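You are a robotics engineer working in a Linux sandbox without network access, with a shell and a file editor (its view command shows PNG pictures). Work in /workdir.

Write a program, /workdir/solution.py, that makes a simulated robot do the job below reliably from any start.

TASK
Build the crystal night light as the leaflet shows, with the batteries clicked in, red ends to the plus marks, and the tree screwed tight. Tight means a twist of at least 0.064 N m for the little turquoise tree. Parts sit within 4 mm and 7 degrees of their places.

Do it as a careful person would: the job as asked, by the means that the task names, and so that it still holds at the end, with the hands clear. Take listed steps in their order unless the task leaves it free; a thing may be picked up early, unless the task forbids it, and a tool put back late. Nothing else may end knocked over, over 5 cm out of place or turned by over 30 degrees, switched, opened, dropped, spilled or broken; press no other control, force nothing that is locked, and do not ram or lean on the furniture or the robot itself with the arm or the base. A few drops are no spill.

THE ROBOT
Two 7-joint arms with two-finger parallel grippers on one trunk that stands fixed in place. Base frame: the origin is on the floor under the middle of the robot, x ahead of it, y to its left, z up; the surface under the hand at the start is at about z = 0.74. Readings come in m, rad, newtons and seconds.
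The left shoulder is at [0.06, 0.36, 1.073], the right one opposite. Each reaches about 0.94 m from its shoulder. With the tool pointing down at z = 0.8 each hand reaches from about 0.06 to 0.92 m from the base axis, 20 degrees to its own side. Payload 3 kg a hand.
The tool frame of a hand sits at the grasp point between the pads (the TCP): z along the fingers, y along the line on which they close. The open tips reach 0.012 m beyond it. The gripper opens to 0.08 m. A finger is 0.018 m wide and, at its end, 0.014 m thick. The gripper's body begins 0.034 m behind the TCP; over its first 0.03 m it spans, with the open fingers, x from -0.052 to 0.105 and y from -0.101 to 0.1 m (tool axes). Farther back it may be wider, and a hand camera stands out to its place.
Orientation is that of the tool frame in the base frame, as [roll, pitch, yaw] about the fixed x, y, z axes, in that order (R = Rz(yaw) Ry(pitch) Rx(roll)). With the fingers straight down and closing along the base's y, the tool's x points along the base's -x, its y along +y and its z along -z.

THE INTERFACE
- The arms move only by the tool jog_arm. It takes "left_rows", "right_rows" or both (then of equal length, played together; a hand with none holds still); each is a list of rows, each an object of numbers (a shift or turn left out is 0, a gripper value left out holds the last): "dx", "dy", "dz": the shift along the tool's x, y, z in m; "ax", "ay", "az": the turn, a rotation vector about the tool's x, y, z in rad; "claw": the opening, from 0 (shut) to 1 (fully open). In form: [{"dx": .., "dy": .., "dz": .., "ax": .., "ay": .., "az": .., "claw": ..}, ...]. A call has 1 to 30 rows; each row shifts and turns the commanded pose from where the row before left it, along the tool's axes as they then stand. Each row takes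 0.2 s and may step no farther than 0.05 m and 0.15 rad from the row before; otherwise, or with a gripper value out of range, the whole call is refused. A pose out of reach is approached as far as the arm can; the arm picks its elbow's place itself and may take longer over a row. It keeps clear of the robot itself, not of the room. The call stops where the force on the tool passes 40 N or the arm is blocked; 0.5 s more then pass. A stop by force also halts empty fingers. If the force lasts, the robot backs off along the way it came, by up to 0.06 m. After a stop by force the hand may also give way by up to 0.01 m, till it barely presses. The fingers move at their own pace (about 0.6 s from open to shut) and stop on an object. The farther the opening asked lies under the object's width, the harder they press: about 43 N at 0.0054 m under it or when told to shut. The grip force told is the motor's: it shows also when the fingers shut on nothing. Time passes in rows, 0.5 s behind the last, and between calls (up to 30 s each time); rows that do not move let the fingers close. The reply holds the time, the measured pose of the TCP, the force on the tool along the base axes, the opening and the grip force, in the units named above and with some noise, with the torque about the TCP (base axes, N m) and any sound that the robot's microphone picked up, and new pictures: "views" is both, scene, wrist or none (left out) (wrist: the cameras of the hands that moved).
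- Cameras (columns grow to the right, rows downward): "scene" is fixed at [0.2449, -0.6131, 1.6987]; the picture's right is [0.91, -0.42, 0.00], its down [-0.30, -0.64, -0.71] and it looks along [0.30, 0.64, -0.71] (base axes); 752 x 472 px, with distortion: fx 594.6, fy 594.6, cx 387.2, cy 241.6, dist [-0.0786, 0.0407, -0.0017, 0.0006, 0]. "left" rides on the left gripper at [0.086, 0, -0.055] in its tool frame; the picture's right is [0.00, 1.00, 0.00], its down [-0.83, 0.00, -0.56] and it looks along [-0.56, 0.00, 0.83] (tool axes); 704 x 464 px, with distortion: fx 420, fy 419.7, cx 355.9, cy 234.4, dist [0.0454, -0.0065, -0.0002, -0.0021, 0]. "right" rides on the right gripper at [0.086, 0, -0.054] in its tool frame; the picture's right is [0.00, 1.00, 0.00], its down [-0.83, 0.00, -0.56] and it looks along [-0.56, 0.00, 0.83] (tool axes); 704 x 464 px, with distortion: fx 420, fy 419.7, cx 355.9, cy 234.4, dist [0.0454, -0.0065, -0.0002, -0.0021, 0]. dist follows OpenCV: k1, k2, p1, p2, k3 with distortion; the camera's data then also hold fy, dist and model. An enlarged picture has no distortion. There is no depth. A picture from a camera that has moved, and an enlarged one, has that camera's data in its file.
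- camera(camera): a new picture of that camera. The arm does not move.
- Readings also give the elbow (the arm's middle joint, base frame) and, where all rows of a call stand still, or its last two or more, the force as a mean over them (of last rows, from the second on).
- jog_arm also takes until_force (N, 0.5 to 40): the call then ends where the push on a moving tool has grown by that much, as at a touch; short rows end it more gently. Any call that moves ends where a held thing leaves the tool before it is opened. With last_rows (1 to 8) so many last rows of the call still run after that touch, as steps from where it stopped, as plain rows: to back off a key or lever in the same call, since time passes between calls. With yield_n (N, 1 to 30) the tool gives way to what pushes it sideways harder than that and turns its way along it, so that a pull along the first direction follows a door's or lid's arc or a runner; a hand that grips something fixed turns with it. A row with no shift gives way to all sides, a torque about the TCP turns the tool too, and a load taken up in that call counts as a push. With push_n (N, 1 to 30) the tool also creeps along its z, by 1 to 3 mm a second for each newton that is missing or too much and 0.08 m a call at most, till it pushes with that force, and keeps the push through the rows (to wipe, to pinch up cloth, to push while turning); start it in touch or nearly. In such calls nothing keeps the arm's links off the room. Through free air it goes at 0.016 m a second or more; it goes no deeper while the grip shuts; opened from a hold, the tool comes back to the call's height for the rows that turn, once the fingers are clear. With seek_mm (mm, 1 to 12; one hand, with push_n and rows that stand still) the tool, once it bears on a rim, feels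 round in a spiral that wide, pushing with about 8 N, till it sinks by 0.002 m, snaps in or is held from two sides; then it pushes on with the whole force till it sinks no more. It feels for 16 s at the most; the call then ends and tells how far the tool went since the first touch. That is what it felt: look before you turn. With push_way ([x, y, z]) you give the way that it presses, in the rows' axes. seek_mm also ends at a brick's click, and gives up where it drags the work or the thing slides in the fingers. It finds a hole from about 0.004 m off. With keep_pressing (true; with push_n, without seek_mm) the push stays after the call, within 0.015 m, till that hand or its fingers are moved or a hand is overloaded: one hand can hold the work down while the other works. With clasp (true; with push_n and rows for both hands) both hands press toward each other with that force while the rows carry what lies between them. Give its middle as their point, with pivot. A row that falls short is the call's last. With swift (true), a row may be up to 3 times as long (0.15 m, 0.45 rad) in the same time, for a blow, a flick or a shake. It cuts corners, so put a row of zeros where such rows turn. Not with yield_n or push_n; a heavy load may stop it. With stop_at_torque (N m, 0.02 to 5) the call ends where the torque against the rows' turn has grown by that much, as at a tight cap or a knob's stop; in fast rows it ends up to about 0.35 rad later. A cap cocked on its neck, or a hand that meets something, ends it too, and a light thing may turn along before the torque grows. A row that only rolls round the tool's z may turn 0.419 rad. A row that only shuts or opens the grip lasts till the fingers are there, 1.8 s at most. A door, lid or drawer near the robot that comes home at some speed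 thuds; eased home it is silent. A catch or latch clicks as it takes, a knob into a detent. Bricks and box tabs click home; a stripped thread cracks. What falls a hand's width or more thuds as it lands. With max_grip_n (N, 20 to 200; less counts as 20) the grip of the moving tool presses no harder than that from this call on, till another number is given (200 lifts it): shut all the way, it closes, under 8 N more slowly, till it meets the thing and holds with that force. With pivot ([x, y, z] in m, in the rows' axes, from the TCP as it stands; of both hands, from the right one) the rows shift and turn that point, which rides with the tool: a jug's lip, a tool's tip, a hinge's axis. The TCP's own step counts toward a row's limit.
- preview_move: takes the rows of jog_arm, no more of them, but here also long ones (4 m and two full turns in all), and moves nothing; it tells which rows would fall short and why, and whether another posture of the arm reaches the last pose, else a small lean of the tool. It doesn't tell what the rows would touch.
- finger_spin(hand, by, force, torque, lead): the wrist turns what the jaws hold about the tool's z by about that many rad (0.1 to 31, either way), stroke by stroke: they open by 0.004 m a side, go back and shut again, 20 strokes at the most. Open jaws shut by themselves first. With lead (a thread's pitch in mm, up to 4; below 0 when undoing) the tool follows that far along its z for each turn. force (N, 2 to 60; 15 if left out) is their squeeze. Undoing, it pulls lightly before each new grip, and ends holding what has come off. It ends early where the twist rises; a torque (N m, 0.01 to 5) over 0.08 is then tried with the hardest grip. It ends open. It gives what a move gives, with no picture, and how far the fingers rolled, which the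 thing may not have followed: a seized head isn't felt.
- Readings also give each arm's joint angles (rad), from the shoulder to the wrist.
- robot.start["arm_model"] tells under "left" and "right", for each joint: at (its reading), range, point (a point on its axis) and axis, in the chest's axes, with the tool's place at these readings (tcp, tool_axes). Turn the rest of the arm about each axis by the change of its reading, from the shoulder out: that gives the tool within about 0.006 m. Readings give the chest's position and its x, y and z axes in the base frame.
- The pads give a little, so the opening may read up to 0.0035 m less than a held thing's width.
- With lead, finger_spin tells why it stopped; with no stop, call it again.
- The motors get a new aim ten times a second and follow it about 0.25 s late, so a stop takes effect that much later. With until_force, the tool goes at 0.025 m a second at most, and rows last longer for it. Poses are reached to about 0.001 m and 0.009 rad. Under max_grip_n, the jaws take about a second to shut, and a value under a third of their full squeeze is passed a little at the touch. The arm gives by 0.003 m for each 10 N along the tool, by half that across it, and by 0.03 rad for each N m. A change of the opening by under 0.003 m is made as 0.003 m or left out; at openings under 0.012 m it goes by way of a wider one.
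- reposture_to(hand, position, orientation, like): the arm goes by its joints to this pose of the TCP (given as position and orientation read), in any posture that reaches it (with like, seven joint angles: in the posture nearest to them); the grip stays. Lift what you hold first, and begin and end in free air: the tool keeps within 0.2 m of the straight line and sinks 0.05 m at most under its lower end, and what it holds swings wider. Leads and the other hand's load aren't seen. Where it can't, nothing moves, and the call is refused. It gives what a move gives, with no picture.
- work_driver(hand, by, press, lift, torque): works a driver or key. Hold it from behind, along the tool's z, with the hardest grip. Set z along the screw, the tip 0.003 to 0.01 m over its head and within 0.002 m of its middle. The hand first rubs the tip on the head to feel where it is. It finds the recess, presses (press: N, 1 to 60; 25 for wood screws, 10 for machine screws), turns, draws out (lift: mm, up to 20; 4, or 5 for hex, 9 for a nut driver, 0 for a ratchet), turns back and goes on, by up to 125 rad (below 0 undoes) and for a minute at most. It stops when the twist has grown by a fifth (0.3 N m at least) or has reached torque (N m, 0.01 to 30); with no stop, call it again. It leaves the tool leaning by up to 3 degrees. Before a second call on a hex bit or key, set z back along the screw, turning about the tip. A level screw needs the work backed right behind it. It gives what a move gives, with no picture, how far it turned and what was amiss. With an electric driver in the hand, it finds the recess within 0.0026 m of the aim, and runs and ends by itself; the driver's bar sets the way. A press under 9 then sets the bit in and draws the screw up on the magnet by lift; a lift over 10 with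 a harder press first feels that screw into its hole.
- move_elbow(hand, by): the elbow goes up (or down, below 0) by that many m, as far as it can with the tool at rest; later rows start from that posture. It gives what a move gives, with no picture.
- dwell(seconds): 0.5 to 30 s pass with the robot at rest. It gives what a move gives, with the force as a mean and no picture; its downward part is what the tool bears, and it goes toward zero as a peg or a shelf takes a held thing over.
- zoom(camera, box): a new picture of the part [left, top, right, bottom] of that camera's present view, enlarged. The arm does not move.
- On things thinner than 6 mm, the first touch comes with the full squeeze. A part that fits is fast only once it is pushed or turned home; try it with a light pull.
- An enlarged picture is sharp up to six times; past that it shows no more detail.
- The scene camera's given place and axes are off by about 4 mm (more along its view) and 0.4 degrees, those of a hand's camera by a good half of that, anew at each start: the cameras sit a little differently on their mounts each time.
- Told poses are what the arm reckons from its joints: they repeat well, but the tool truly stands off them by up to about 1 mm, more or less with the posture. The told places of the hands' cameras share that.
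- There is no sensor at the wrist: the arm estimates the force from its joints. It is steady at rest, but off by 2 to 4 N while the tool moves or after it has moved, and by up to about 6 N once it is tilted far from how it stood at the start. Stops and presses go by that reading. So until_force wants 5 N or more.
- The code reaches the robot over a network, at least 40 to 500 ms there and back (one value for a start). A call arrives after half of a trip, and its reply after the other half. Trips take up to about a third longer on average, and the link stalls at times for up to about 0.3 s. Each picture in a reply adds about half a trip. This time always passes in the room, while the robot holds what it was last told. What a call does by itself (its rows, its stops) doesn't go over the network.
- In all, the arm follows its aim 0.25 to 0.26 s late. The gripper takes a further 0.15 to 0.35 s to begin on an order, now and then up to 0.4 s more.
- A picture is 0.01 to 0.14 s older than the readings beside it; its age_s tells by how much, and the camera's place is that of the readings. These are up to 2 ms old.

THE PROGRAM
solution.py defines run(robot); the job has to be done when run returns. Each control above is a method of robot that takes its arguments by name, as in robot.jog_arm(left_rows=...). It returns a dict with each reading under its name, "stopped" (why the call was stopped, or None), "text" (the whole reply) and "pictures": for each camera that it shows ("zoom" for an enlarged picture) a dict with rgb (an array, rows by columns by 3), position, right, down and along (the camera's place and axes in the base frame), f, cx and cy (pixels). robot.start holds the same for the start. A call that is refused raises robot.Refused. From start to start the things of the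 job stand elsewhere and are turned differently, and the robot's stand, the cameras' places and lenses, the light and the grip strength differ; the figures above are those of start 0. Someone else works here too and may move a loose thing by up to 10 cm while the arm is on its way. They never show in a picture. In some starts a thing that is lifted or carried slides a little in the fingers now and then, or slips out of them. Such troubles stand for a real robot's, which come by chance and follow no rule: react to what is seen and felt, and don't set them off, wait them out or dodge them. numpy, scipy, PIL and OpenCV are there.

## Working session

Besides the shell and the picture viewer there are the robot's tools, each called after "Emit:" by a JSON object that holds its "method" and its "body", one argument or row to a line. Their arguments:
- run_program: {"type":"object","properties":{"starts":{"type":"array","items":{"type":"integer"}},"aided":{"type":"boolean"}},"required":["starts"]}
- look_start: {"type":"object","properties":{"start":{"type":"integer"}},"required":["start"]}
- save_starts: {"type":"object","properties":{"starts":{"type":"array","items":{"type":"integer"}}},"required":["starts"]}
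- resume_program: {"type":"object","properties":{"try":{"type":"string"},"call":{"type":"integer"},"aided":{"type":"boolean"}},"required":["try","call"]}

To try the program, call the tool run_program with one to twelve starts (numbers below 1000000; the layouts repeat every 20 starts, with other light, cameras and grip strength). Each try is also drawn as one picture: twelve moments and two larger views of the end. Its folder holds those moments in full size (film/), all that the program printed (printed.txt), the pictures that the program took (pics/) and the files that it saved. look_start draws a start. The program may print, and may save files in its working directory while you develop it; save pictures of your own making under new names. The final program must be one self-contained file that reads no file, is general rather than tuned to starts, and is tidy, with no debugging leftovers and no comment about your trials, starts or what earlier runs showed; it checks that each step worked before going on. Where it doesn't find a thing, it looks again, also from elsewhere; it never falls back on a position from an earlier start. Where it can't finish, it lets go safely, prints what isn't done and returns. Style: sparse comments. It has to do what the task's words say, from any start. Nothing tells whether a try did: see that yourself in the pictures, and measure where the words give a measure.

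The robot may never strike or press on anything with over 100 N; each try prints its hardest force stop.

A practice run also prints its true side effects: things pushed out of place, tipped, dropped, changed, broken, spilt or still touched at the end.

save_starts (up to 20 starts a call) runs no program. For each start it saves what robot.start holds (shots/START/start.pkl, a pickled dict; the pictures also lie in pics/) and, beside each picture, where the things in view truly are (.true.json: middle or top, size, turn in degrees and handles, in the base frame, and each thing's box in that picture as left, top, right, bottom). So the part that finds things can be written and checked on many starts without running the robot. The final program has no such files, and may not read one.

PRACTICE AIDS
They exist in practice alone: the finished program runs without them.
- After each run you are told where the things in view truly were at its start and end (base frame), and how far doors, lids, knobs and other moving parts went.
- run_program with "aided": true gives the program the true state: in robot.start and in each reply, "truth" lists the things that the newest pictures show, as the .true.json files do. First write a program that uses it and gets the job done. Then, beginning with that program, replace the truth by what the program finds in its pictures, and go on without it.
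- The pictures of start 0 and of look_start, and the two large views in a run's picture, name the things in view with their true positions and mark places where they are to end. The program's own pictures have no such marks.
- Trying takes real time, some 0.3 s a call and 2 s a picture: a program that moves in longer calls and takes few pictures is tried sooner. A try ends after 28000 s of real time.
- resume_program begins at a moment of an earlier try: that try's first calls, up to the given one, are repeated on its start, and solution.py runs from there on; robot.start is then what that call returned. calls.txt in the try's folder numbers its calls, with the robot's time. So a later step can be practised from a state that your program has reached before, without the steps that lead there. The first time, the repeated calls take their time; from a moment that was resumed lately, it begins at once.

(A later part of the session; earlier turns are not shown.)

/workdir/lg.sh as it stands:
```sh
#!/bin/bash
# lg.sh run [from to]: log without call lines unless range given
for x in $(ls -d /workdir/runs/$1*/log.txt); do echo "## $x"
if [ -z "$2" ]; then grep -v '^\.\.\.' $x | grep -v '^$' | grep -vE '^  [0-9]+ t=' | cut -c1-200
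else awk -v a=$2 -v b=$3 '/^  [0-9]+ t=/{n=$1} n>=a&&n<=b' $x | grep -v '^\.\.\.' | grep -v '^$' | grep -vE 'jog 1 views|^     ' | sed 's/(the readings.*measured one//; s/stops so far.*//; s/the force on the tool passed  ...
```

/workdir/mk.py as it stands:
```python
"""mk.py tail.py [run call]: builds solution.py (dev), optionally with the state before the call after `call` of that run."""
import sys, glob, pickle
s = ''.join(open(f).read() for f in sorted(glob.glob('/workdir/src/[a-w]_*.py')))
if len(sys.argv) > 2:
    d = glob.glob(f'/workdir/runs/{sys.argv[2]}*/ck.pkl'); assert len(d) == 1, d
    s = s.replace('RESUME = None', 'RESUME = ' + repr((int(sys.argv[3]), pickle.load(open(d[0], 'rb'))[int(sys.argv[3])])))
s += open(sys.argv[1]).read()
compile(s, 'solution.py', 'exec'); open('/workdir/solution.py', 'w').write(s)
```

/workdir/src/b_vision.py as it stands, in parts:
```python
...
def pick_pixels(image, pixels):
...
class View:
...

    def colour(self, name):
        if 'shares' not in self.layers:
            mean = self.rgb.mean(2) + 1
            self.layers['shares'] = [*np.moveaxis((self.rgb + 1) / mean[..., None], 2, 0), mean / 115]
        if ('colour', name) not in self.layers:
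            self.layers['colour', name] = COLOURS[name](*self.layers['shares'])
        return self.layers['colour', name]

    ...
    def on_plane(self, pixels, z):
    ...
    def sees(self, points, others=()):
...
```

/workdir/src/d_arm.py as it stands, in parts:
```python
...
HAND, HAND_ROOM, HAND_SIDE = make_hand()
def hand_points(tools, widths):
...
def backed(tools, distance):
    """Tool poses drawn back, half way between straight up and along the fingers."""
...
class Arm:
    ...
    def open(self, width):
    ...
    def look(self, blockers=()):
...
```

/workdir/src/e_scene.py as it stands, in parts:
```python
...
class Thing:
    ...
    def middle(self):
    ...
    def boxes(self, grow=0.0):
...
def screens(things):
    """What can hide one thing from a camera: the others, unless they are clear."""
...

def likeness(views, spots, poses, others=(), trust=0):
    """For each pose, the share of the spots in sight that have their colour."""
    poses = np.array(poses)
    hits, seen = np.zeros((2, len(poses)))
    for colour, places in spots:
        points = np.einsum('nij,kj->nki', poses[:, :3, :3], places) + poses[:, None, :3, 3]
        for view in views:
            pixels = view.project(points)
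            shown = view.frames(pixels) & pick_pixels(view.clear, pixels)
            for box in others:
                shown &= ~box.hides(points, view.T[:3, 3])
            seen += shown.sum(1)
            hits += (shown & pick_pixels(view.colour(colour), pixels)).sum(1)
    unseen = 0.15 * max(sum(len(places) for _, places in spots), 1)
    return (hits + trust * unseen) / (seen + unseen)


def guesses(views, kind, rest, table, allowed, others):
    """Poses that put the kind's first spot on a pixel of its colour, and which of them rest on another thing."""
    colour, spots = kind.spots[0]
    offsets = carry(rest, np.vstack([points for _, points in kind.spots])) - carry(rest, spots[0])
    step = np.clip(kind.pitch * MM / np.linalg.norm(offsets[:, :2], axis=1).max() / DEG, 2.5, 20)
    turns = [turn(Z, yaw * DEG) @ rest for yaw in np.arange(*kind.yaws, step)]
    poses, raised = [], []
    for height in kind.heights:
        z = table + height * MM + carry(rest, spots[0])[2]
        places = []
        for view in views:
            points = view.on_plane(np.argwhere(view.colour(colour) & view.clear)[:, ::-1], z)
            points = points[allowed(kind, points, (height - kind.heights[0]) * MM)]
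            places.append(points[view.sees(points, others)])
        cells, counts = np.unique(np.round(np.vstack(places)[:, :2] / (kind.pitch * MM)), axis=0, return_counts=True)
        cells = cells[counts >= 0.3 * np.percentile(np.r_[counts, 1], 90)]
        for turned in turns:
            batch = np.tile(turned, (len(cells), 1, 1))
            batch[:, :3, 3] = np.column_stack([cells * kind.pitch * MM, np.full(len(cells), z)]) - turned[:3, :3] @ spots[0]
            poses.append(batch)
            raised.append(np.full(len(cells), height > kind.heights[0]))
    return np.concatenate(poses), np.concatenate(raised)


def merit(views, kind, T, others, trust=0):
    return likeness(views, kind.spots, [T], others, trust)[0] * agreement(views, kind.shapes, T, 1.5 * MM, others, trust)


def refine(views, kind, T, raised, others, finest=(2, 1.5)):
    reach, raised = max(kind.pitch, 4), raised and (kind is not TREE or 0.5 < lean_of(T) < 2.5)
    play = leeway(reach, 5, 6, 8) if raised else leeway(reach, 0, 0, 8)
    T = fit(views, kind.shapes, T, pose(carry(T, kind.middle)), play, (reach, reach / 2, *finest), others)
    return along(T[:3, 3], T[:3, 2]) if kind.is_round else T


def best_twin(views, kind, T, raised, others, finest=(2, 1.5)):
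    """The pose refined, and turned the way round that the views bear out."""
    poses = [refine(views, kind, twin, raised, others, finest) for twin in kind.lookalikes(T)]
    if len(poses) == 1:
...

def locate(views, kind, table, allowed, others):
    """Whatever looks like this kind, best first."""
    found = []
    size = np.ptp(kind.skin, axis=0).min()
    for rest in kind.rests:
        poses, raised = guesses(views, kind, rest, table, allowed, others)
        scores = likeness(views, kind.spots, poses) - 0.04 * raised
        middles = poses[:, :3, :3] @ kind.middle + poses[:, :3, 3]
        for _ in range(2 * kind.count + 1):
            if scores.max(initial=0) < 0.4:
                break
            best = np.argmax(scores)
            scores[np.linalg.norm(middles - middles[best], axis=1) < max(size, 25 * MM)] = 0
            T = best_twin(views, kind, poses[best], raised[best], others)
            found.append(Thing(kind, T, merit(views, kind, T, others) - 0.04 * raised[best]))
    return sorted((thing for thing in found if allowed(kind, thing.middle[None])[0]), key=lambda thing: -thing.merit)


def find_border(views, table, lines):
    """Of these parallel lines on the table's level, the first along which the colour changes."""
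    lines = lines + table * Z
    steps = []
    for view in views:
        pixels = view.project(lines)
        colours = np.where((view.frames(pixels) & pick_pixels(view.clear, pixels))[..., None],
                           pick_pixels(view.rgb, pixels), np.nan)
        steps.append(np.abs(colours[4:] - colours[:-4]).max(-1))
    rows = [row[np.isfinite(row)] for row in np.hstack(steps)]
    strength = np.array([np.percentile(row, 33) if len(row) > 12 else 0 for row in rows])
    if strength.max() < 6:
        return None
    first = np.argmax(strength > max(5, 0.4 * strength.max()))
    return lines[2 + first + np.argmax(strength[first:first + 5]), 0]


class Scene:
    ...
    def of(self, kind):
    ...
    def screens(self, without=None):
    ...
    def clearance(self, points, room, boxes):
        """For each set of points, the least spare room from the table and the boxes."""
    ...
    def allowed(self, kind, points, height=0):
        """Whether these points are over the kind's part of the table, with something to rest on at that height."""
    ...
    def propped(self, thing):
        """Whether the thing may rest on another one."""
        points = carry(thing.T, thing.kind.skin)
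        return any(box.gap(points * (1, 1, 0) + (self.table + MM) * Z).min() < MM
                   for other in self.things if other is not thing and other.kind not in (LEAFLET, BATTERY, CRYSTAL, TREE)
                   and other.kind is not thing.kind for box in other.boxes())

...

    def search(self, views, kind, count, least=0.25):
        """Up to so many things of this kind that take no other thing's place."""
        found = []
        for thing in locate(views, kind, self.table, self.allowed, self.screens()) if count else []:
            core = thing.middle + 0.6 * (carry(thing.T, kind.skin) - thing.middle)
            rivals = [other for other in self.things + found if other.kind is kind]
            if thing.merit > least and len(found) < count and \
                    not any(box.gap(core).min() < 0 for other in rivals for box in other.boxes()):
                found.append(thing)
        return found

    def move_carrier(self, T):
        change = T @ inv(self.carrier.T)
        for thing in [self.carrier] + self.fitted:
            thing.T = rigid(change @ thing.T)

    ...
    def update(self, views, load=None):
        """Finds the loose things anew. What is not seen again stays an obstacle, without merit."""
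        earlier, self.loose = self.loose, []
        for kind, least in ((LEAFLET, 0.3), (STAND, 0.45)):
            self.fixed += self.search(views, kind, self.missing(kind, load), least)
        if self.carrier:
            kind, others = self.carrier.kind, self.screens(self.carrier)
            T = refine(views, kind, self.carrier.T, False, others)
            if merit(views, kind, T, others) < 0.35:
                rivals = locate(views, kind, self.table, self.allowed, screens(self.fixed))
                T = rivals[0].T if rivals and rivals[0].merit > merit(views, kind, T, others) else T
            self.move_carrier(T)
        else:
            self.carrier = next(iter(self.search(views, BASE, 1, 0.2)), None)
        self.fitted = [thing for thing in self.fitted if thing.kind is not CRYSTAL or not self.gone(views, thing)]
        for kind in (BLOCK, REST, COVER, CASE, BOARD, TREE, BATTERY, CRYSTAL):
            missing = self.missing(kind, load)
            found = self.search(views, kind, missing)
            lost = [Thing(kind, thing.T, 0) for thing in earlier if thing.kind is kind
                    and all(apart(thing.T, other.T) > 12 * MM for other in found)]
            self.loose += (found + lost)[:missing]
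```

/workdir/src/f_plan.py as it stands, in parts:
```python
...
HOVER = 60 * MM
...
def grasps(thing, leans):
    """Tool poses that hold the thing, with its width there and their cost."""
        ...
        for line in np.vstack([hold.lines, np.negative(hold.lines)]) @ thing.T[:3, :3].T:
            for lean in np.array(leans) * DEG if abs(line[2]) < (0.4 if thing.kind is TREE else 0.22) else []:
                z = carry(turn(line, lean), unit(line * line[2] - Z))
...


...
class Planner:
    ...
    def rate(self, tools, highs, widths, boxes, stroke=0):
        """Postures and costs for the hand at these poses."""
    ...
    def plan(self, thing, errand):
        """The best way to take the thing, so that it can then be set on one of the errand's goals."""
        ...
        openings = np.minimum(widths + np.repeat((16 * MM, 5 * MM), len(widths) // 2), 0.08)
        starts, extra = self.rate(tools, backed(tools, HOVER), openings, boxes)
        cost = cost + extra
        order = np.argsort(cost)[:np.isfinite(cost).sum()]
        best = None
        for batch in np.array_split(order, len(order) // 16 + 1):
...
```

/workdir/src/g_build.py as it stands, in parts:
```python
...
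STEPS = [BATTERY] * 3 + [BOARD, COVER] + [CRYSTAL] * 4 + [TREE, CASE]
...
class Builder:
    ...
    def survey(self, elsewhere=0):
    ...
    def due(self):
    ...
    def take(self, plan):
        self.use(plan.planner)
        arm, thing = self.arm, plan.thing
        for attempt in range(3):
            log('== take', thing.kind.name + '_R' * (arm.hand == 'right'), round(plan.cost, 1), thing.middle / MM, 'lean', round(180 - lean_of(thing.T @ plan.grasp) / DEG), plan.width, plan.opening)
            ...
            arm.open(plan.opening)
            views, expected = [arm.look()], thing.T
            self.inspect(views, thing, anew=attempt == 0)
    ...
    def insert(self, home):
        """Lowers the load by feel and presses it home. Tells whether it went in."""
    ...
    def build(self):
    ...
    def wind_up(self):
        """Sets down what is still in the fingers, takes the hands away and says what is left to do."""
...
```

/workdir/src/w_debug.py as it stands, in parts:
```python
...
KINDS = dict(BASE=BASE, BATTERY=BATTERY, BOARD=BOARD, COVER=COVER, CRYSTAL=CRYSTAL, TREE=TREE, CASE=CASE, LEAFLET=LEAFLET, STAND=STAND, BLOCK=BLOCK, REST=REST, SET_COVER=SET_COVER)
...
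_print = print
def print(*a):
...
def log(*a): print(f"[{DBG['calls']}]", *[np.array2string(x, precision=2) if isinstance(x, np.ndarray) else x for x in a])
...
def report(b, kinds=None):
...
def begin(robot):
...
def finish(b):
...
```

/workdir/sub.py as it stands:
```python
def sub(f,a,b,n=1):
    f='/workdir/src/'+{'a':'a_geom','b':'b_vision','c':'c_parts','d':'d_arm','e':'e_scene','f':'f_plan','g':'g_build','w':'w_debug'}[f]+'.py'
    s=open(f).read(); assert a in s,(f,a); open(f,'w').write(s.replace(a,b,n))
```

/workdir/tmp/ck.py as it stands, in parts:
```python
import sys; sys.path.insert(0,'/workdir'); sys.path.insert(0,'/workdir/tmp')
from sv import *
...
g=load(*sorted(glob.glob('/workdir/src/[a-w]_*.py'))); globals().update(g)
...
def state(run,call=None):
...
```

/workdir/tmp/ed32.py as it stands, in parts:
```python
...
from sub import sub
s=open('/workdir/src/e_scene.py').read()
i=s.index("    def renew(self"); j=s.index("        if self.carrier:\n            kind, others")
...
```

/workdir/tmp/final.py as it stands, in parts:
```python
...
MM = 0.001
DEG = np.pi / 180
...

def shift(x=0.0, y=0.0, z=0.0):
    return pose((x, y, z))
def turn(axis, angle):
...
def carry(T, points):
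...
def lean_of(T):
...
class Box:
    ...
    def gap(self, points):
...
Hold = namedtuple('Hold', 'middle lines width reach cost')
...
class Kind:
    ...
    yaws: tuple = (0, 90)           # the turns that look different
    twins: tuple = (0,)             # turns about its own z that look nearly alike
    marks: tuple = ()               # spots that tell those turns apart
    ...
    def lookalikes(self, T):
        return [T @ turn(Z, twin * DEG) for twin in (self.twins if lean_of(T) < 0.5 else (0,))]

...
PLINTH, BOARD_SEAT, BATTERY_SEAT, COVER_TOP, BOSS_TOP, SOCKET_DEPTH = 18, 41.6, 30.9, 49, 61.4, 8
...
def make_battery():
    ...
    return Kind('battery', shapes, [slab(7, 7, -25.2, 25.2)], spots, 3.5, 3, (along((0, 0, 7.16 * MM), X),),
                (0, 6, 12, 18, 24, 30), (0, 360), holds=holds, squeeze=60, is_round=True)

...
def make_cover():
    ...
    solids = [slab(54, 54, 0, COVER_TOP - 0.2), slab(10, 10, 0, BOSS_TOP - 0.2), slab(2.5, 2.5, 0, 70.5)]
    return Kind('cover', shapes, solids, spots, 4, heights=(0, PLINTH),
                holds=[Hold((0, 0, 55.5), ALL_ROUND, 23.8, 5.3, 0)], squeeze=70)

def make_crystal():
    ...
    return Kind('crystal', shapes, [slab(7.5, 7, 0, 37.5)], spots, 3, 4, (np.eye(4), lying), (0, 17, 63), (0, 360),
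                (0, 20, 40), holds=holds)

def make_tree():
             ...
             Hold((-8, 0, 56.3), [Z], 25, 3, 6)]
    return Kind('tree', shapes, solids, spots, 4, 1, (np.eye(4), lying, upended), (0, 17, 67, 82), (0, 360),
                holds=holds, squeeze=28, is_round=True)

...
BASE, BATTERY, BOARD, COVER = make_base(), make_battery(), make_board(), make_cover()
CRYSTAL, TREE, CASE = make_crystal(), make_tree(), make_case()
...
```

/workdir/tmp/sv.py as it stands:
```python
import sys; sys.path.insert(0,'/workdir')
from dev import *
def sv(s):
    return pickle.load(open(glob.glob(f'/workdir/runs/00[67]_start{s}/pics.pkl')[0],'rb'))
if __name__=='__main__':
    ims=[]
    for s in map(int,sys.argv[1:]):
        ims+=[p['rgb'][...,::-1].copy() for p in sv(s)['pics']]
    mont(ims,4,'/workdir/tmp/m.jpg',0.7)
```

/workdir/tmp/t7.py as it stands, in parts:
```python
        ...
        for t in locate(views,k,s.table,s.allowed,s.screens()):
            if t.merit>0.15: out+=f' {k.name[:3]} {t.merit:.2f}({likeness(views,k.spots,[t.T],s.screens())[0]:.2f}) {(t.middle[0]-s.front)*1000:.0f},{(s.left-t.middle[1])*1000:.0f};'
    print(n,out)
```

```bash
cd /workdir; cp -r src tmp/src_bak2; cat > tmp/ed46.py <<'EOF'
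import sys; sys.path.insert(0,'/workdir')
from sub import sub
sub('b', """    def colour(self, name):
        if 'shares'""", """    def colour(self, name, blur=0):
        \"\"\"Where the picture has this colour; with blur, fading out over so many pixels around.\"\"\"
        if blur:
            return np.exp(-cv2.distanceTransform(np.uint8(~self.colour(name)), cv2.DIST_L2, 3) / blur)
        if 'shares'""")
sub('e', """def likeness(views, spots, poses, others=(), trust=0):""", """def likeness(views, spots, poses, others=(), trust=0, blur=0):""")
sub('e', """(shown & pick_pixels(view.colour(colour), pixels)).sum(1)""", """(shown * pick_pixels(view.colour(colour, blur), pixels)).sum(1)""")
s=open('/workdir/src/e_scene.py').read()
a=s.index("def guesses("); b=s.index("def merit(")
sub('e', s[a:b], '''def sightings(views, kind, z, allowed, height, others):
    """Where the kind's first spot can be, if it is at the level z and the thing lies on a top this high."""
    places = []
    for view in views:
        points = view.on_plane(np.argwhere(view.colour(kind.spots[0][0]) & view.clear)[:, ::-1], z)
        points = points[allowed(kind, points, height)]
        places.append(points[view.sees(points, others)])
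    cells, counts = np.unique(np.round(np.vstack(places)[:, :2] / (kind.pitch * MM)), axis=0, return_counts=True)
    cells = cells[counts >= 0.3 * np.percentile(np.r_[counts, 1], 90)]
    return np.column_stack([cells * kind.pitch * MM, np.full(len(cells), z)])


def resting(views, kind, table, allowed, others):
    """For each way of lying on a level top, the poses to try and which of them rest on another thing."""
    spot = kind.spots[0][1][0]
    for rest in kind.rests:
        offsets = carry(rest, np.vstack([points for _, points in kind.spots])) - carry(rest, spot)
        step = np.clip(kind.pitch * MM / np.linalg.norm(offsets[:, :2], axis=1).max() / DEG, 2.5, 20)
        poses, raised = [], []
        for height in np.array(kind.heights) * MM:
            lift = height - kind.heights[0] * MM
            places = sightings(views, kind, table + height + carry(rest, spot)[2], allowed, lift, others)
            for yaw in np.arange(*kind.yaws, step):
                poses.append(pinned(spot, places, (turn(Z, yaw * DEG) @ rest)[:3, :3]))
                raised.append(np.full(len(places), lift > 0))
        yield np.concatenate(poses), np.concatenate(raised)


def tumbled(views, kind, table, allowed, others):
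    """Poses that are tilted in any way, as after a fall: random ones that creep up on the kind's colours."""
    chance, (colour, spots) = np.random.default_rng(0), kind.spots[0]
    size = np.linalg.norm(kind.skin - spots[0], axis=1).max()
    places = np.vstack([sightings(views, kind, table + z, allowed, max(z - size, 0), others)
                        for z in np.arange(4 * MM, size + 70 * MM, 2 * kind.pitch * MM)])
    scores = likeness(views, [(colour, spots[:1])], pinned(spots[0], places, np.eye(3)), blur=2)
    places = places[scores > 0.85 * scores.max(initial=0)]
    if not len(places):
        return
    poses = pinned(spots[0], chance.choice(places, 20000), Rotation.from_quat(chance.normal(size=(20000, 4))).as_matrix())
    poses = poses[np.argsort(-likeness(views, kind.spots, poses, blur=8))[:60]]
    for blur in np.geomspace(10, 1, 14):
        steps = chance.normal(size=(len(poses), 50, 6)) * blur * MM * chance.random((len(poses), 50, 1))
        steps[:, 0] = 0
        turns = Rotation.from_rotvec(steps[..., 3:].reshape(-1, 3) * 2 / size).as_matrix()
        trials = np.repeat(poses, 50, 0) @ pinned(kind.middle, kind.middle + steps[..., :3].reshape(-1, 3), turns)
        best = likeness(views, kind.spots, trials, blur=blur).reshape(-1, 50).argmax(1)
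        poses = trials[50 * np.arange(len(poses)) + best]
    yield poses, np.full(len(poses), True)


''')
a=s.index("def locate("); b=s.index("def find_border(")
sub('e', s[a:b], '''def locate(views, kind, table, allowed, others, guesses=resting):
    """Whatever looks like this kind, best first."""
    found = []
    size = np.ptp(kind.skin, axis=0).min()
    for poses, raised in guesses(views, kind, table, allowed, others):
        scores = likeness(views, kind.spots, poses) - 0.04 * raised
        middles = poses[:, :3, :3] @ kind.middle + poses[:, :3, 3]
        for _ in range(2 * kind.count + 1):
            if scores.max(initial=0) < 0.4:
                break
            best = np.argmax(scores)
            scores[np.linalg.norm(middles - middles[best], axis=1) < max(size, 25 * MM)] = 0
            T = best_twin(views, kind, poses[best], raised[best], others)
            found.append(Thing(kind, T, merit(views, kind, T, others) - 0.04 * raised[best]))
    return sorted((thing for thing in found if allowed(kind, thing.middle[None])[0]), key=lambda thing: -thing.merit)


''')
sub('a', """def shift(x=""", """def pinned(point, places, axes):
    \"\"\"Poses with these axes that put the point on each of the places.\"\"\"
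    poses = np.tile(np.eye(4), (len(places), 1, 1))
    poses[:, :3, :3], poses[:, :3, 3] = axes, places - axes @ point
    return poses


def shift(x=""")
EOF
python tmp/ed46.py
cat > tmp/t16.py <<'EOF'
"""tumbled search on a survey: run, calls, kinds"""
from ck import *
import builtins, time
g['agreement']=g['_agreement']; g['log']=lambda *a: None
def survey_views(run,last):
    d=glob.glob(f'/workdir/runs/{run}*/')[0]
    cs=[int(l.split()[0]) for l in open(d+'log.txt') if re.match(r'  \d+ t=.*views=wrist',l) and int(l.split()[0])<=last][-4:]
    b=state(run,last); return b,[view(run,c,b,True) for c in cs]
if __name__=='__main__':
  run=sys.argv[1]; b,vs=survey_views(run,int(sys.argv[2])); s=b.scene
  for name in sys.argv[3:]:
    kind=KINDS[name]; mine=[t for t in s.loose if t.kind is kind]; s.loose=[t for t in s.loose if t.kind is not kind]
    for guess in (resting,tumbled):
        t0=time.time(); f=locate(vs,kind,s.table,s.allowed,s.screens(),guess)
        builtins.print(name,guess.__name__,f'{time.time()-t0:.1f}s',*[f'[{t.merit:.2f} {np.round(t.middle/MM)} L{lean_of(t.T)/DEG:.0f}]' for t in f[:kind.count+1]])
    s.loose+=mine
EOF
cd tmp; python t16.py 034_start66 420 TREE CASE;  python t16.py 034_start66 430 TREE; grep -n 'views=wrist' ../runs/034_start59/log.txt | head -8 | cut -c1-40
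```

```text
TREE resting 0.6s [0.28 [397.  -5. 761.] L75] [0.23 [412. -12. 774.] L180]
TREE tumbled 1.1s [0.62 [396.  -5. 776.] L139]
CASE resting 0.6s [0.80 [668. 431. 822.] L0]
CASE tumbled 2.3s [0.75 [668. 431. 822.] L0] [0.13 [656. 389. 957.] L146]
TREE resting 0.6s [0.29 [397.  -3. 761.] L75] [0.19 [414. -12. 774.] L180]
TREE tumbled 1.2s [0.63 [397.  -5. 777.] L138]
3:  3 t=5.4 jog L1 views=wrist p=[ 410.5
6:  6 t=11.0 jog L1 views=wrist p=[ 563.
8:  8 t=14.5 jog L1 views=wrist p=[ 559.
11:  11 t=18.9 jog L1 views=wrist p=[ 73
13:  13 t=23.1 jog L1 views=wrist p=[ 63
15:  15 t=25.2 jog L1 views=wrist p=[ 55
24:  18 t=35.6 jog L1 views=wrist p=[509
28:  22 t=41.8 jog L1 views=wrist p=[551
```

```bash
cd /workdir/tmp; cat > t17.py <<'EOF'
"""tumbled search on first surveys, against the regular one"""
from t16 import *
for run in sys.argv[1:]:
    d=glob.glob(f'/workdir/runs/{run}*/')[0]; txt=open(d+'log.txt').read()
    cs=[int(x) for x in re.findall(r'^  (\d+) t=.*views=wrist',txt,re.M)][2:6]; c=int(re.search(r'\[(\d+)\] glance',txt)[1])
    b=state(run,c-1); vs=[view(run,k,b,True) for k in cs]; s=b.scene; row=[]
    for kind in (BATTERY,BOARD,COVER,CRYSTAL,TREE,CASE):
        mine=s.of(kind); s.loose=[t for t in s.loose if t.kind is not kind]
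        f=locate(vs,kind,s.table,s.allowed,s.screens(),tumbled); s.loose+=mine
        row.append(kind.name[:3])
        for t in f:
            o=min(mine,key=lambda o: np.linalg.norm(o.middle-t.middle)); e=np.linalg.norm(o.middle-t.middle)/MM
            if t.merit>0.25: row.append(f'{t.merit:.2f}/{o.merit:.2f}:{e:.0f}mm{np.arccos(np.clip(o.T[:3,2]@t.T[:3,2],-1,1))/DEG:.0f}' if e<40 else f'FALSE{t.merit:.2f}')
    builtins.print(run[-2:],*row)
EOF
python t17.py 034_start54 034_start55 034_start56 034_start57 034_start59
```

```text
54 bat 0.81/0.78:2mm2 0.74/0.79:2mm0 0.48/0.82:4mm10 boa cov 0.83/0.86:2mm1 cry 0.80/0.82:1mm1 0.78/0.88:1mm3 0.46/0.78:9mm22 tre 0.67/0.81:6mm4 cas 0.75/0.75:1mm0
55 bat 0.79/0.87:1mm8 0.76/0.74:3mm2 0.48/0.78:2mm23 boa 0.39/0.76:8mm17 cov 0.38/0.85:34mm149 cry 0.77/0.75:2mm0 0.74/0.82:11mm178 tre 0.66/0.74:2mm5 cas 0.81/0.85:0mm0
56 bat 0.77/0.79:2mm1 0.69/0.85:3mm9 0.51/0.71:1mm7 0.30/0.79:17mm16 boa 0.42/0.71:16mm29 cov 0.64/0.90:4mm6 cry 0.79/0.86:1mm2 0.72/0.79:10mm178 0.43/0.82:16mm160 tre 0.60/0.67:2mm6 cas 0.65/0.76:1mm0
57 bat 0.61/0.69:2mm5 0.58/0.76:2mm2 0.56/0.88:3mm11 boa 0.61/0.72:1mm2 cov 0.39/0.90:9mm14 cry 0.67/0.86:9mm176 0.66/0.81:10mm178 tre 0.56/0.75:3mm14 cas 0.71/0.76:1mm0
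59 bat 0.78/0.81:1mm3 0.61/0.82:2mm14 0.43/0.81:6mm20 boa 0.33/0.64:12mm17 0.32/0.64:14mm171 cov 0.33/0.94:13mm18 cry 0.67/0.81:9mm179 0.38/0.75:5mm31 tre 0.66/0.77:4mm0 cas 0.76/0.79:1mm0
```

```bash
cd /workdir; cat > tmp/ed47.py <<'EOF'
import sys; sys.path.insert(0,'/workdir')
from sub import sub
s=open('/workdir/src/e_scene.py').read()
a=s.index("def resting("); b=s.index("def merit(")
sub('e', s[a:b], '''def guesses(views, kind, rest, table, allowed, others):
    """Poses to try for a thing that lies on a level top, and which of them rest on another thing."""
    spot = kind.spots[0][1][0]
    offsets = carry(rest, np.vstack([points for _, points in kind.spots])) - carry(rest, spot)
    step = np.clip(kind.pitch * MM / np.linalg.norm(offsets[:, :2], axis=1).max() / DEG, 2.5, 20)
    poses, raised = [], []
    for height in np.array(kind.heights) * MM:
        lift = height - kind.heights[0] * MM
        places = sightings(views, kind, table + height + carry(rest, spot)[2], allowed, lift, others)
        for yaw in np.arange(*kind.yaws, step):
            poses.append(pinned(spot, places, (turn(Z, yaw * DEG) @ rest)[:3, :3]))
            raised.append(np.full(len(places), lift > 0))
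    return np.concatenate(poses), np.concatenate(raised)


def wild_guesses(views, kind, table, allowed, others):
    """Poses that are tilted in any way: random ones that have crept up on the kind's colours."""
    chance, (colour, spots) = np.random.default_rng(0), kind.spots[0]
    size = np.linalg.norm(kind.skin - spots[0], axis=1).max()
    places = np.vstack([sightings(views, kind, table + z, allowed, max(z - size, 0), others)
                        for z in np.arange(4 * MM, size + 70 * MM, 2 * kind.pitch * MM)])
    if not len(places):
        return np.zeros((0, 4, 4))
    odds = likeness(views, [(colour, spots[:1])], pinned(spots[0], places, np.eye(3)), blur=2) ** 8 + 1e-9
    turns = Rotation.from_quat(chance.normal(size=(20000, 4)) * (0.6, 0.6, 1, 1)).as_matrix()
    poses = pinned(spots[0], chance.choice(places, len(turns), p=odds / odds.sum()), turns)
    poses = poses[np.argsort(-likeness(views, kind.spots, poses, blur=8))[:300:2]]
    for blur in np.geomspace(10, 1, 14):
        steps = chance.normal(size=(30 * len(poses), 6)) * chance.random((30 * len(poses), 1)) * blur * MM
        steps[::30] = 0
        turns = Rotation.from_rotvec(steps[:, 3:] * 2 / size).as_matrix()
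        trials = np.repeat(poses, 30, 0) @ pinned(kind.middle, kind.middle + steps[:, :3], turns)
        best = likeness(views, kind.spots, trials, blur=blur).reshape(-1, 30).argmax(1)
        poses = trials[30 * np.arange(len(poses)) + best]
    return poses


''')
a=s.index("def locate("); b=s.index("def find_border(")
sub('e', s[a:b], '''def locate(views, kind, table, allowed, others):
    """Whatever looks like this kind and lies level."""
    found = []
    size = np.ptp(kind.skin, axis=0).min()
    for rest in kind.rests:
        poses, raised = guesses(views, kind, rest, table, allowed, others)
        scores = likeness(views, kind.spots, poses) - 0.04 * raised
        middles = poses[:, :3, :3] @ kind.middle + poses[:, :3, 3]
        for _ in range(2 * kind.count + 1):
            if scores.max(initial=0) < 0.4:
                break
            best = np.argmax(scores)
            scores[np.linalg.norm(middles - middles[best], axis=1) < max(size, 25 * MM)] = 0
            T = best_twin(views, kind, poses[best], raised[best], others)
            found.append(Thing(kind, T, merit(views, kind, T, others) - 0.04 * raised[best]))
    return found


def locate_fallen(views, kind, table, allowed, others):
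    """Whatever looks like this kind and leans in any way."""
    poses = wild_guesses(views, kind, table, allowed, others)
    poses = poses[likeness(views, kind.spots, poses) > 0.4][::-1]
    shares = [merit(views, kind, T, others) for T in poses]
    found = []
    for T in poses[np.argsort(shares)[::-1][:12]]:
        T = refine(views, kind, refine(views, kind, T, True, others, (4, 2)), True, others)
        T = best_twin(views, kind, T, True, others)
        found.append(Thing(kind, T, merit(views, kind, T, others) - 0.1))
    return found


''')
EOF
python tmp/ed47.py; cd tmp; python - <<'EOF'
s=open('t17.py').read()
s=s.replace("f=locate(vs,kind,s.table,s.allowed,s.screens(),tumbled); s.loose+=mine","s.loose+=mine[1:]; t0=time.time(); f=sorted(locate_fallen(vs,kind,s.table,s.allowed,s.screens()),key=lambda t:-t.merit)[:1]; s.loose+=mine[:1]")
s=s.replace("row.append(kind.name[:3])","row.append(kind.name[:3]+f'{time.time()-t0:.0f}s')").replace("t.merit>0.25","t.merit>0.15").replace("{t.merit:.2f}/","{t.merit+0.1:.2f}/")
open('t17.py','w').write(s)
EOF
(python t17.py 034_start57 034_start59 > o1.txt 2>&1 &); python t17.py 034_start54 034_start55 034_start56; cat o1.txt
```

```text
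54 bat4s 0.85/0.82:2mm0 boa7s 0.52/0.62:3mm11 cov6s 0.87/0.86:1mm0 cry4s 0.88/0.88:1mm1 tre5s 0.81/0.81:2mm2 cas9s 0.80/0.75:1mm0
55 bat4s 0.89/0.87:1mm2 boa8s 0.77/0.76:2mm0 cov5s 0.84/0.85:1mm1 cry4s 0.86/0.82:1mm0 tre5s 0.80/0.74:2mm1 cas10s 0.85/0.85:0mm0
56 bat4s 0.85/0.85:1mm0 boa7s 0.51/0.71:2mm173 cov6s 0.91/0.90:1mm0 cry4s 0.89/0.86:0mm1 tre5s 0.70/0.67:2mm0 cas9s 0.68/0.76:2mm0
57 bat5s 0.79/0.88:1mm1 boa8s 0.66/0.72:1mm1 cov6s 0.88/0.90:1mm1 cry4s 0.79/0.86:10mm180 tre5s 0.74/0.75:3mm4 cas10s 0.76/0.76:1mm0
59 bat5s 0.79/0.82:2mm3 boa7s 0.66/0.64:1mm1 cov7s 0.93/0.94:1mm0 cry3s 0.81/0.81:1mm1 tre5s 0.76/0.77:1mm4 cas10s 0.80/0.79:1mm0
```

```bash
cd /workdir; W=200 ./lg.sh 034_start58 93 140 | grep -v 'rep L0' | cut -c1-150; grep -n 'battery m=' runs/034_start58/log.txt | cut -c1-100 | head -14; cd runs/034_start58; python ../../mont.py ../../tmp/m.jpg 2 0.8 ov_100_* ov_106_* ov_112_* ov_13[3-5]_*
```

```text
## /workdir/runs/034_start58/log.txt
  95 t=166.8 jog L1 views=wrist p=[ 459.6  245.8 1150.6] F=[-0.7 -1.5 -0.3] w=18.3 g=0    
[95] glance False
[95] == take battery 7.0 [304.21 438.44 747.16] lean 10 0.0143 0.0303
  99 t=180.3 jog L2  p=[286.4 433.9 816.4] F=[ 0.4 -1.1  0.2] w=30.3 g=0    
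  100 t=181.1 jog L1 views=wrist p=[286.4 433.9 816.4] F=[ 0.5 -1.1  0.6] w=30.3 g=0    
[100] inspect battery True [0.89] [ 2.01 -0.9   2.75  0.38 -1.46 -0.15]
[100] == take battery 6.5 [306.22 437.54 749.91] lean 32 0.0143 0.0303
  105 t=191.1 jog L2  p=[345.6 447.5 817.1] F=[-1.4 -1.9  0.9] w=30.3 g=0    
  106 t=191.9 jog L1 views=wrist p=[345.7 447.5 817.1] F=[-1.4 -1.6  0.8] w=30.3 g=0    
[106] inspect battery True [0.95] [-2.41 -0.66 -1.11 -0.18  0.69 -0.13]
[106] == take battery 6.1 [303.81 436.89 748.8 ] lean 10 0.0143 0.0303
  111 t=202.2 jog L2  p=[285.6 432.5 815.8] F=[-0.6 -1.4  1.4] w=30.3 g=0    
  112 t=203.0 jog L1 views=wrist p=[285.6 432.5 815.8] F=[-0.8 -1.6  1.6] w=30.3 g=0    
[112] inspect battery True [0.88] [ 2.45  0.71  1.33  0.25 -0.98  0.04]
Setback: the battery does not keep its place
  116 t=211.4 jog L1 views=wrist p=[ 379.2  385.9 1186.9] F=[ 1.1 -1.6  2. ] w=30.3 g=0    
  118 t=214.3 jog L1 views=wrist p=[ 557.1  425.6 1193. ] F=[ 0.7 -1.1  1.7] w=30.3 g=0    
  121 t=219.0 jog L1 views=wrist p=[ 518.6  105.9 1186.6] F=[ 0.1 -1.1  1.3] w=30.3 g=0    
  123 t=221.5 jog L1 views=wrist p=[ 378.9   46.2 1186.5] F=[ 0.  -1.   0.7] w=30.3 g=0    
[123] twins board [0.75 0.72] [0.   0.24]
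[123] twins board [0.2 0.1] [0.32 0.  ]
  125 t=228.8 jog L1 views=wrist p=[ 459.9  246.1 1150.6] F=[-1.7 -0.3  1.7] w=30.3 g=0    
[125] glance False
[125] == take battery 6.7 [288.67  41.05 747.16] lean 20 0.0504 0.0664
  130 t=246.3 jog L2  p=[293.1  22.  817.8] F=[-0.6 -1.6 -0.2] w=66.3 g=0    
  131 t=247.1 jog L1 views=wrist p=[293.1  21.9 817.8] F=[-0.5 -1.6 -0.1] w=66.3 g=0    
[131] inspect battery False [0.58] [-0.43 -1.62  0.    0.   -0.   -0.07]
  132 t=249.0 jog L6  p=[291.6  26.1 785.5] F=[-1.6 -1.1  1.3] w=66.3 g=0    
  133 t=249.8 jog L1 views=wrist p=[291.8  26.2 785.6] F=[-1.5 -1.3  1.2] w=66.3 g=0    
[133] inspect battery False [0.48] [ 0.06  0.01  0.    0.   -0.   -0.05]
  134 t=251.5 jog L4 until=9 p=[291.8  27.4 774.7] F=[-0.1 -0.7  1.2] w=66.3 g=0    
  135 t=253.5 jog L7 until=9 p=[290.   30.7 759.2] F=[-0.4 -2.2  1.4] w=66.3 g=0    
  136 t=254.7 jog L3 max_g=60 p=[290.9  28.8 763. ] F=[-1.  -1.3  0.7] w=0.0 g=30   row 1: LIMIT 40 N  
  137 t=256.3 jog L2  p=[290.6  28.9 762.5] F=[-1.1 -0.9  0.9] w=66.0 g=0    
Setback: the fingers missed the battery
  138 t=259.1 jog L10  p=[293.2  19.7 816.2] F=[-1.6 -1.5  0.5] w=66.0 g=0  ELBOW=47 room=179 q=0.36,0.33,0.60,2.44,-0.41,0.81,-3.14  
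56:     battery m=0.88 [524.6 151.2 747.2] yaw 77.5 lean 90.0 
57:     battery m=0.71 [305.  437.  752.4] yaw 13.7 lean 87.6 
58:     battery m=0.61 [288.3  41.6 747.2] yaw -165.6 lean 90.0 
105:     battery m=0.90 [524.8 151.5 747.2] yaw 78.3 lean 90.0 
106:     battery m=0.76 [304.2 438.4 747.2] yaw 14.5 lean 90.0 
107:     battery m=0.73 [288.8  41.6 747.2] yaw -165.9 lean 90.0 
208:     battery m=0.63 [288.7  41.  747.2] yaw -165.6 lean 90.0 
209:     battery m=0.57 [304.9 440.3 747.2] yaw 13.6 lean 90.0 
215:     battery m=1.00 [329.6 185.8 770.9] yaw -96.6 lean 90.0 
259:     battery m=0.78 [261.5  43.8 747.2] yaw -176.5 lean 90.0 
260:     battery m=0.73 [304.6 438.1 747.2] yaw 14.2 lean 90.0 
266:     battery m=1.00 [329.1 185.7 770.9] yaw -96.4 lean 90.0 
829:     battery m=1.00 [327.4 185.3 770.9] yaw -97.3 lean 90.0 
830:     battery m=1.00 [357.1 181.5 770.9] yaw -107.3 lean 90.0 
```

View /workdir/tmp/m.jpg

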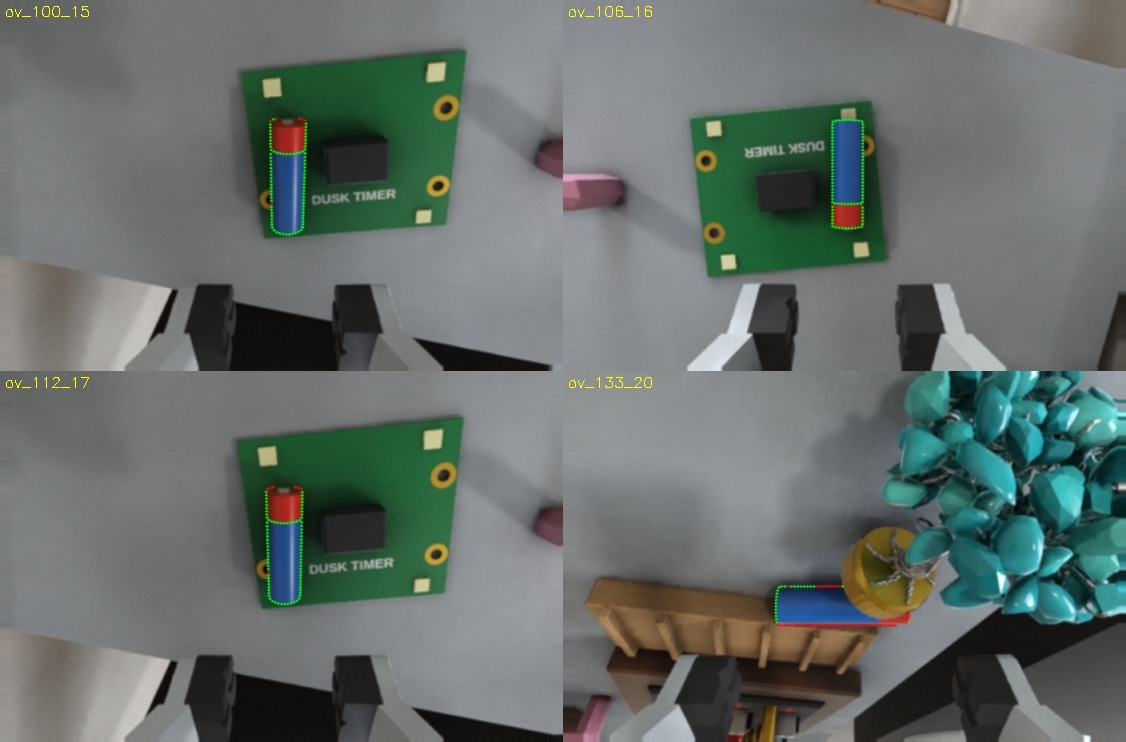

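```bash
cd /workdir; cat > tmp/ed48.py <<'EOF'
import sys; sys.path.insert(0,'/workdir')
from sub import sub
sub('c', """    twins: tuple = (0,)  """, """    steepest: float = 50            # how far it may lean after a fall
    twins: tuple = (0,)  """)
sub('c', """(0, 6, 12, 18, 24, 30), (0, 360), holds=holds,""", """(0, 6, 12, 18, 24, 30), (0, 360), 180, holds=holds,""")
sub('c', """                (0, 20, 40), holds=holds)""", """                130, (0, 20, 40), holds=holds)""")
sub('c', """(0, 17, 67, 82), (0, 360),
                holds""", """(0, 17, 67, 82), (0, 360),
                180, holds""")
sub('c', """heights=(0, PLINTH),
                holds=[Hold((0, 0, 157)""", """heights=(0, PLINTH),
                steepest=100, holds=[Hold((0, 0, 157)""")
sub('c', "if lean_of(T) < 0.5 else (0,)", "if lean_of(T) < 0.9 else (0,)")
sub('e', """Rotation.from_quat(chance.normal(size=(20000, 4)) * (0.6, 0.6, 1, 1)).as_matrix()""", """Rotation.from_euler('ZYZ', chance.random((20000, 3)) * (360, kind.steepest, 360), degrees=True).as_matrix()""")
sub('e', """    poses = poses[likeness(views, kind.spots, poses) > 0.4][::-1]
""", """    poses = poses[(likeness(views, kind.spots, poses) > 0.4) & (poses[:, 2, 2] > np.cos(kind.steepest * DEG))]
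""")
sub('e', "0.5 < lean_of(T) < 2.5)", "0.1 < lean_of(T) < 3)")
sub('e', """        points = carry(thing.T, thing.kind.skin)
        return any(""", """        if all(abs(lean_of(thing.T) - lean_of(rest)) > 3 * DEG for rest in thing.kind.rests):
            return True
        points = carry(thing.T, thing.kind.skin)
        return any(""")
s=open('/workdir/src/e_scene.py').read()
a=s.index("    def search("); b=s.index("    def move_carrier(")
sub('e', s[a:b], '''    def sift(self, candidates, count, least):
        """The best of these that take no other thing's place."""
        found = []
        for thing in sorted(candidates, key=lambda thing: -thing.merit):
            core = thing.middle + 0.6 * (carry(thing.T, thing.kind.skin) - thing.middle)
            rivals = [box for other in self.things + found if other.kind is thing.kind for box in other.boxes()]
            if thing.merit > least and self.allowed(thing.kind, thing.middle[None])[0] and \\
                    all(box.gap(core).min() >= 0 for box in rivals):
                found.append(thing)
        return found[:count]

    def search(self, views, kind, count, least=0.25):
        """Up to so many things of this kind."""
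        clues = (views, kind, self.table, self.allowed, self.screens())
        found = self.sift(locate(*clues), count, least) if count else []
        if kind.holds and sum(thing.merit > 0.5 for thing in found) < count:
            found = self.sift(found + locate_fallen(*clues), count, least)
            log('fallen', kind.name, *[f'{t.merit:.2f} {np.round(t.middle / MM)} L{lean_of(t.T) / DEG:.0f}' for t in found])
        return found

''')
sub('e', """                rivals = locate(views, kind, self.table, self.allowed, screens(self.fixed))
                T = rivals[0].T if rivals and rivals[0].merit > merit(views, kind, T, others) else T
""", """                rivals = locate(views, kind, self.table, self.allowed, screens(self.fixed))
                T = max(rivals + [Thing(kind, T, merit(views, kind, T, others))], key=lambda thing: thing.merit).T
""")
sub('f', "if abs(line[2]) < (0.4 if thing.kind is TREE else 0.22) else []", "if abs(line[2]) < 0.4 else []")
sub('f', """        starts, extra = self.rate(tools, backed(tools, HOVER), openings, boxes)
        cost = cost + extra
""", """        starts, extra = self.rate(tools, backed(tools, HOVER), openings, boxes)
        body = hand_points(tools, widths)[:, HAND_SIDE == 0]
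        cost = np.where(self.scene.clearance(body, 0, thing.boxes()) > 0, cost + extra, np.inf)
""")
sub('g', """        arm, thing = self.arm, plan.thing
        for attempt in range(3):""", """        arm, thing, views = self.arm, plan.thing, []
        for attempt in range(3):""")
sub('g', "views, expected = [arm.look()], thing.T", "views, expected = views + [arm.look()], thing.T")
EOF
python tmp/ed48.py; cat tmp/dry.py; cd tmp; python t17.py 034_start54 034_start56
```

```text
"""dry.py parity trials [layouts]: virtual builds. k=0 as found; k>0 one random displacement; k>=10 random layout"""
import sys; sys.path.insert(0,'/workdir/tmp')
from ck import *
_print=g["_print"]; g["log"]=lambda *a:None
class Dry(Builder):
    def put(self,q): self.arm.q=q; self.arm.T=self.arm.chain.tools(q[None])[0]
    def travel(self,q):
        self.aim=q
        try: self.planner.route(q,self.load)
        except Stuck: pickle.dump((dump(self),self.arm.q,q,self.arm.width),open(f"way_{n}_{k}.pkl","wb")); raise
        self.put(q)
    def overview(self,st):
        s=self.scene; c=np.array([s.front,s.left,s.table]); a,y,h,p=st[0]
        if not self.visit([camera_over(*c+(a+d,-y,h),p-150*min(d,0)) for d in (0,0.04,-0.04,-0.08,-0.12)]): self.out+=' novisit'
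    def glance(self): self.overview([(0.19,0.34,0.5,6)])
    def calibrate(self,v):
        base=self.scene.carrier; n=0
        for distance, yaw, lean in ((0.17, 0, -22), (0.15, 70, 0), (0.15, -70, 0), (0.24, 0, 20)):
            n+=self.visit([pose(base.middle) @ turn(Z, yaw * k * DEG) @ turn(Y, lean * k * DEG) @ DOWN @ pose(-CAMERA[:3, 3] - (distance + d) * CAMERA[:3, 2]) for d in (0, 0.06) for k in (1, 0.7, 0.4)])
        self.arm.calibrated=True; self.out+=f' cal{n}'
    def survey(self,e=0): self.glance()
    def back_off(self): pass
    def take(self,plan):
        thing=plan.thing; self.use(plan.planner); self.travel(plan.posture); self.n+=1
        if self.n==self.when:
            s=self.scene
            if rng.random()<0.3: thing=s.carrier
            for _ in range(300):
                a=rng.random()*6.28; d=0.04+0.06*rng.random(); T=shift(d*np.cos(a),d*np.sin(a))@pose(thing.middle)@turn(Z,rng.normal(0,0.3))@pose(-thing.middle)@thing.T
                if free(s,thing,T) and not s.propped(thing) or thing is s.carrier and free(s,thing,T):
                    if thing is s.carrier: s.move_carrier(T)
                    else: thing.T=T
                    self.out+=f' [{thing.kind.name[:3]} moved {(thing.middle[:2]*1000).round()}]'; self.use(self.main); self.glance(); return self.take(self.choose(self.due()))
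            thing=plan.thing
        self.out+=f' {thing.kind.name[:3]}{plan.cost:.0f}'+'R'*(self.planner is self.helper)
        self.arm.width=self.load_width=plan.width; self.load=Thing(thing.kind,inv(plan.grasp)); self.scene.loose.remove(thing)
        self.put(self.arm.chain.solve(raised(thing.T@plan.grasp,0.04)[None],self.arm.q[None],True)[0][0])
    def set_down(self,goal):
        self.scene.loose.append(Thing(self.load.kind,goal)); self.load=None; self.out+='*'
    def install(self,seat):
        t=Thing(self.load.kind,seat); T=backed(seat@inv(self.load.T),HOVER); self.load=None; s=self.scene
        self.put(self.arm.chain.solve(T[None],self.arm.q[None],True)[0][0])
        if t.kind is COVER: t,s.carrier=s.carrier,Thing(SET_COVER,seat)
        s.fitted.append(t)
def free(s,thing,T):
    P=carry(T,thing.kind.skin)
    bx=[b for t in s.things if t is not thing and not (thing is s.carrier and t in s.fitted) for b in t.boxes()]
    return P[:,0].min()>s.front+0.005 and P[:,1].max()<s.left-0.01 and min(b.gap(P).min() for b in bx)>0.003
D=[pickle.load(open(f'/workdir/tmp/scene{n}.pkl','rb')) for n in range(20)]
def shuffle(s):
    dx=rng.choice([0.22,0.22,0.27,0.32,0.37])-s.front; dy=rng.choice([0.535,0.585,0.635])-s.left
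    for t in s.things: t.T=shift(dx,dy)@t.T
    s.front+=dx; s.left+=dy
    todo=sorted([t for t in s.loose if t.kind.holds],key=lambda t:-len(t.kind.skin)); s.loose=[t for t in s.loose if not t.kind.holds]
    for t in [s.carrier]+todo:
        for _ in range(500):
            d=D[rng.integers(20)]; c=[x for x in d['loose']+[d['carrier']] if KINDS[x[0]] is t.kind]; T=np.array(c[rng.integers(len(c))][1])
            if t.kind is BATTERY: T=along((T[0,3],T[1,3],0.74716),X)
            T=shift(s.front-d['front']+rng.normal(0,0.015),s.left-d['left']+rng.normal(0,0.015))@T
            m=pose(carry(T,t.kind.middle)); T=m@turn(Z,rng.random()*6.28)@inv(m)@T
            if free(s,t,T): break
        t.T=T
        if t is not s.carrier: s.loose.append(t)
g['HELP']=float(os.environ.get('HELP',g['HELP']))
g['report']=lambda *a:None; g['MOST_SETBACKS']=2; g['MOST_MOVES']=22
for n in (map(int,sys.argv[3:]) if sys.argv[3:] else range(int(sys.argv[1]),20,2)):
  for k in eval(sys.argv[2]):
    rng=np.random.default_rng(100*n+k)
    r=R(); r.start=sv(n)['start']; r.Refused=KeyError; b=Dry(r); restore(b,D[n])
    a=b.helper.arm; a.q=a.parked; a.T=a.chain.tools(a.q[None])[0]
    if k>=10: shuffle(b.scene)
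    b.n=0; b.out=''; b.when=rng.integers(1,13) if k%10 else -1; t=time.time()
    g['print']=lambda *a: setattr(b,'out',b.out+' <'+' '.join(map(str,a[1:]))+'>')
    b.build()
    _print(n,k,'FAIL' if b.due() else 'ok',f'{time.time()-t:.0f}s',b.out,flush=True)
    if b.due():
        from topview import topview
        cv2.imwrite(f'/workdir/tmp/fail_{n}_{k}.png',topview(b,f'{n} {k} {b.due().name} front {b.scene.front:.2f}')); pickle.dump(dump(b),open(f'/workdir/tmp/fail_{n}_{k}.pkl','wb'))
54 bat4s 0.85/0.82:2mm0 boa7s 0.77/0.62:2mm1 cov5s 0.87/0.86:2mm1 cry4s 0.88/0.88:1mm1 tre5s 0.81/0.81:2mm2 cas10s 0.80/0.75:1mm0
56 bat4s 0.82/0.85:1mm2 boa7s 0.74/0.71:1mm1 cov7s 0.92/0.90:1mm1 cry4s 0.89/0.86:0mm1 tre5s 0.70/0.67:2mm0 cas9s 0.68/0.76:2mm0
```

```bash
cd /workdir; cat > tmp/x_re.py <<'EOF'

def run(robot):
    b = begin(robot)
    try:
        b.load = None
        b.survey(); report(b)
        b.build()
        b.wind_up()
        log('END due', b.due() and b.due().name); report(b, [k.name for k in STEPS] + ['base'])
    except Exception:
        print(traceback.format_exc()); _print(traceback.format_exc()[-500:])
    finish(b)
EOF
python mk.py tmp/x_re.py 034_start66 411; grep -c . runs/034_start66/calls.txt; grep -c REFUSED runs/034_start66/log.txt; grep -E '^ *41[01] ' runs/034_start66/calls.txt
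```

```text
631
0
410 682.9 s jog_arm
411 684.3 s jog_arm
```

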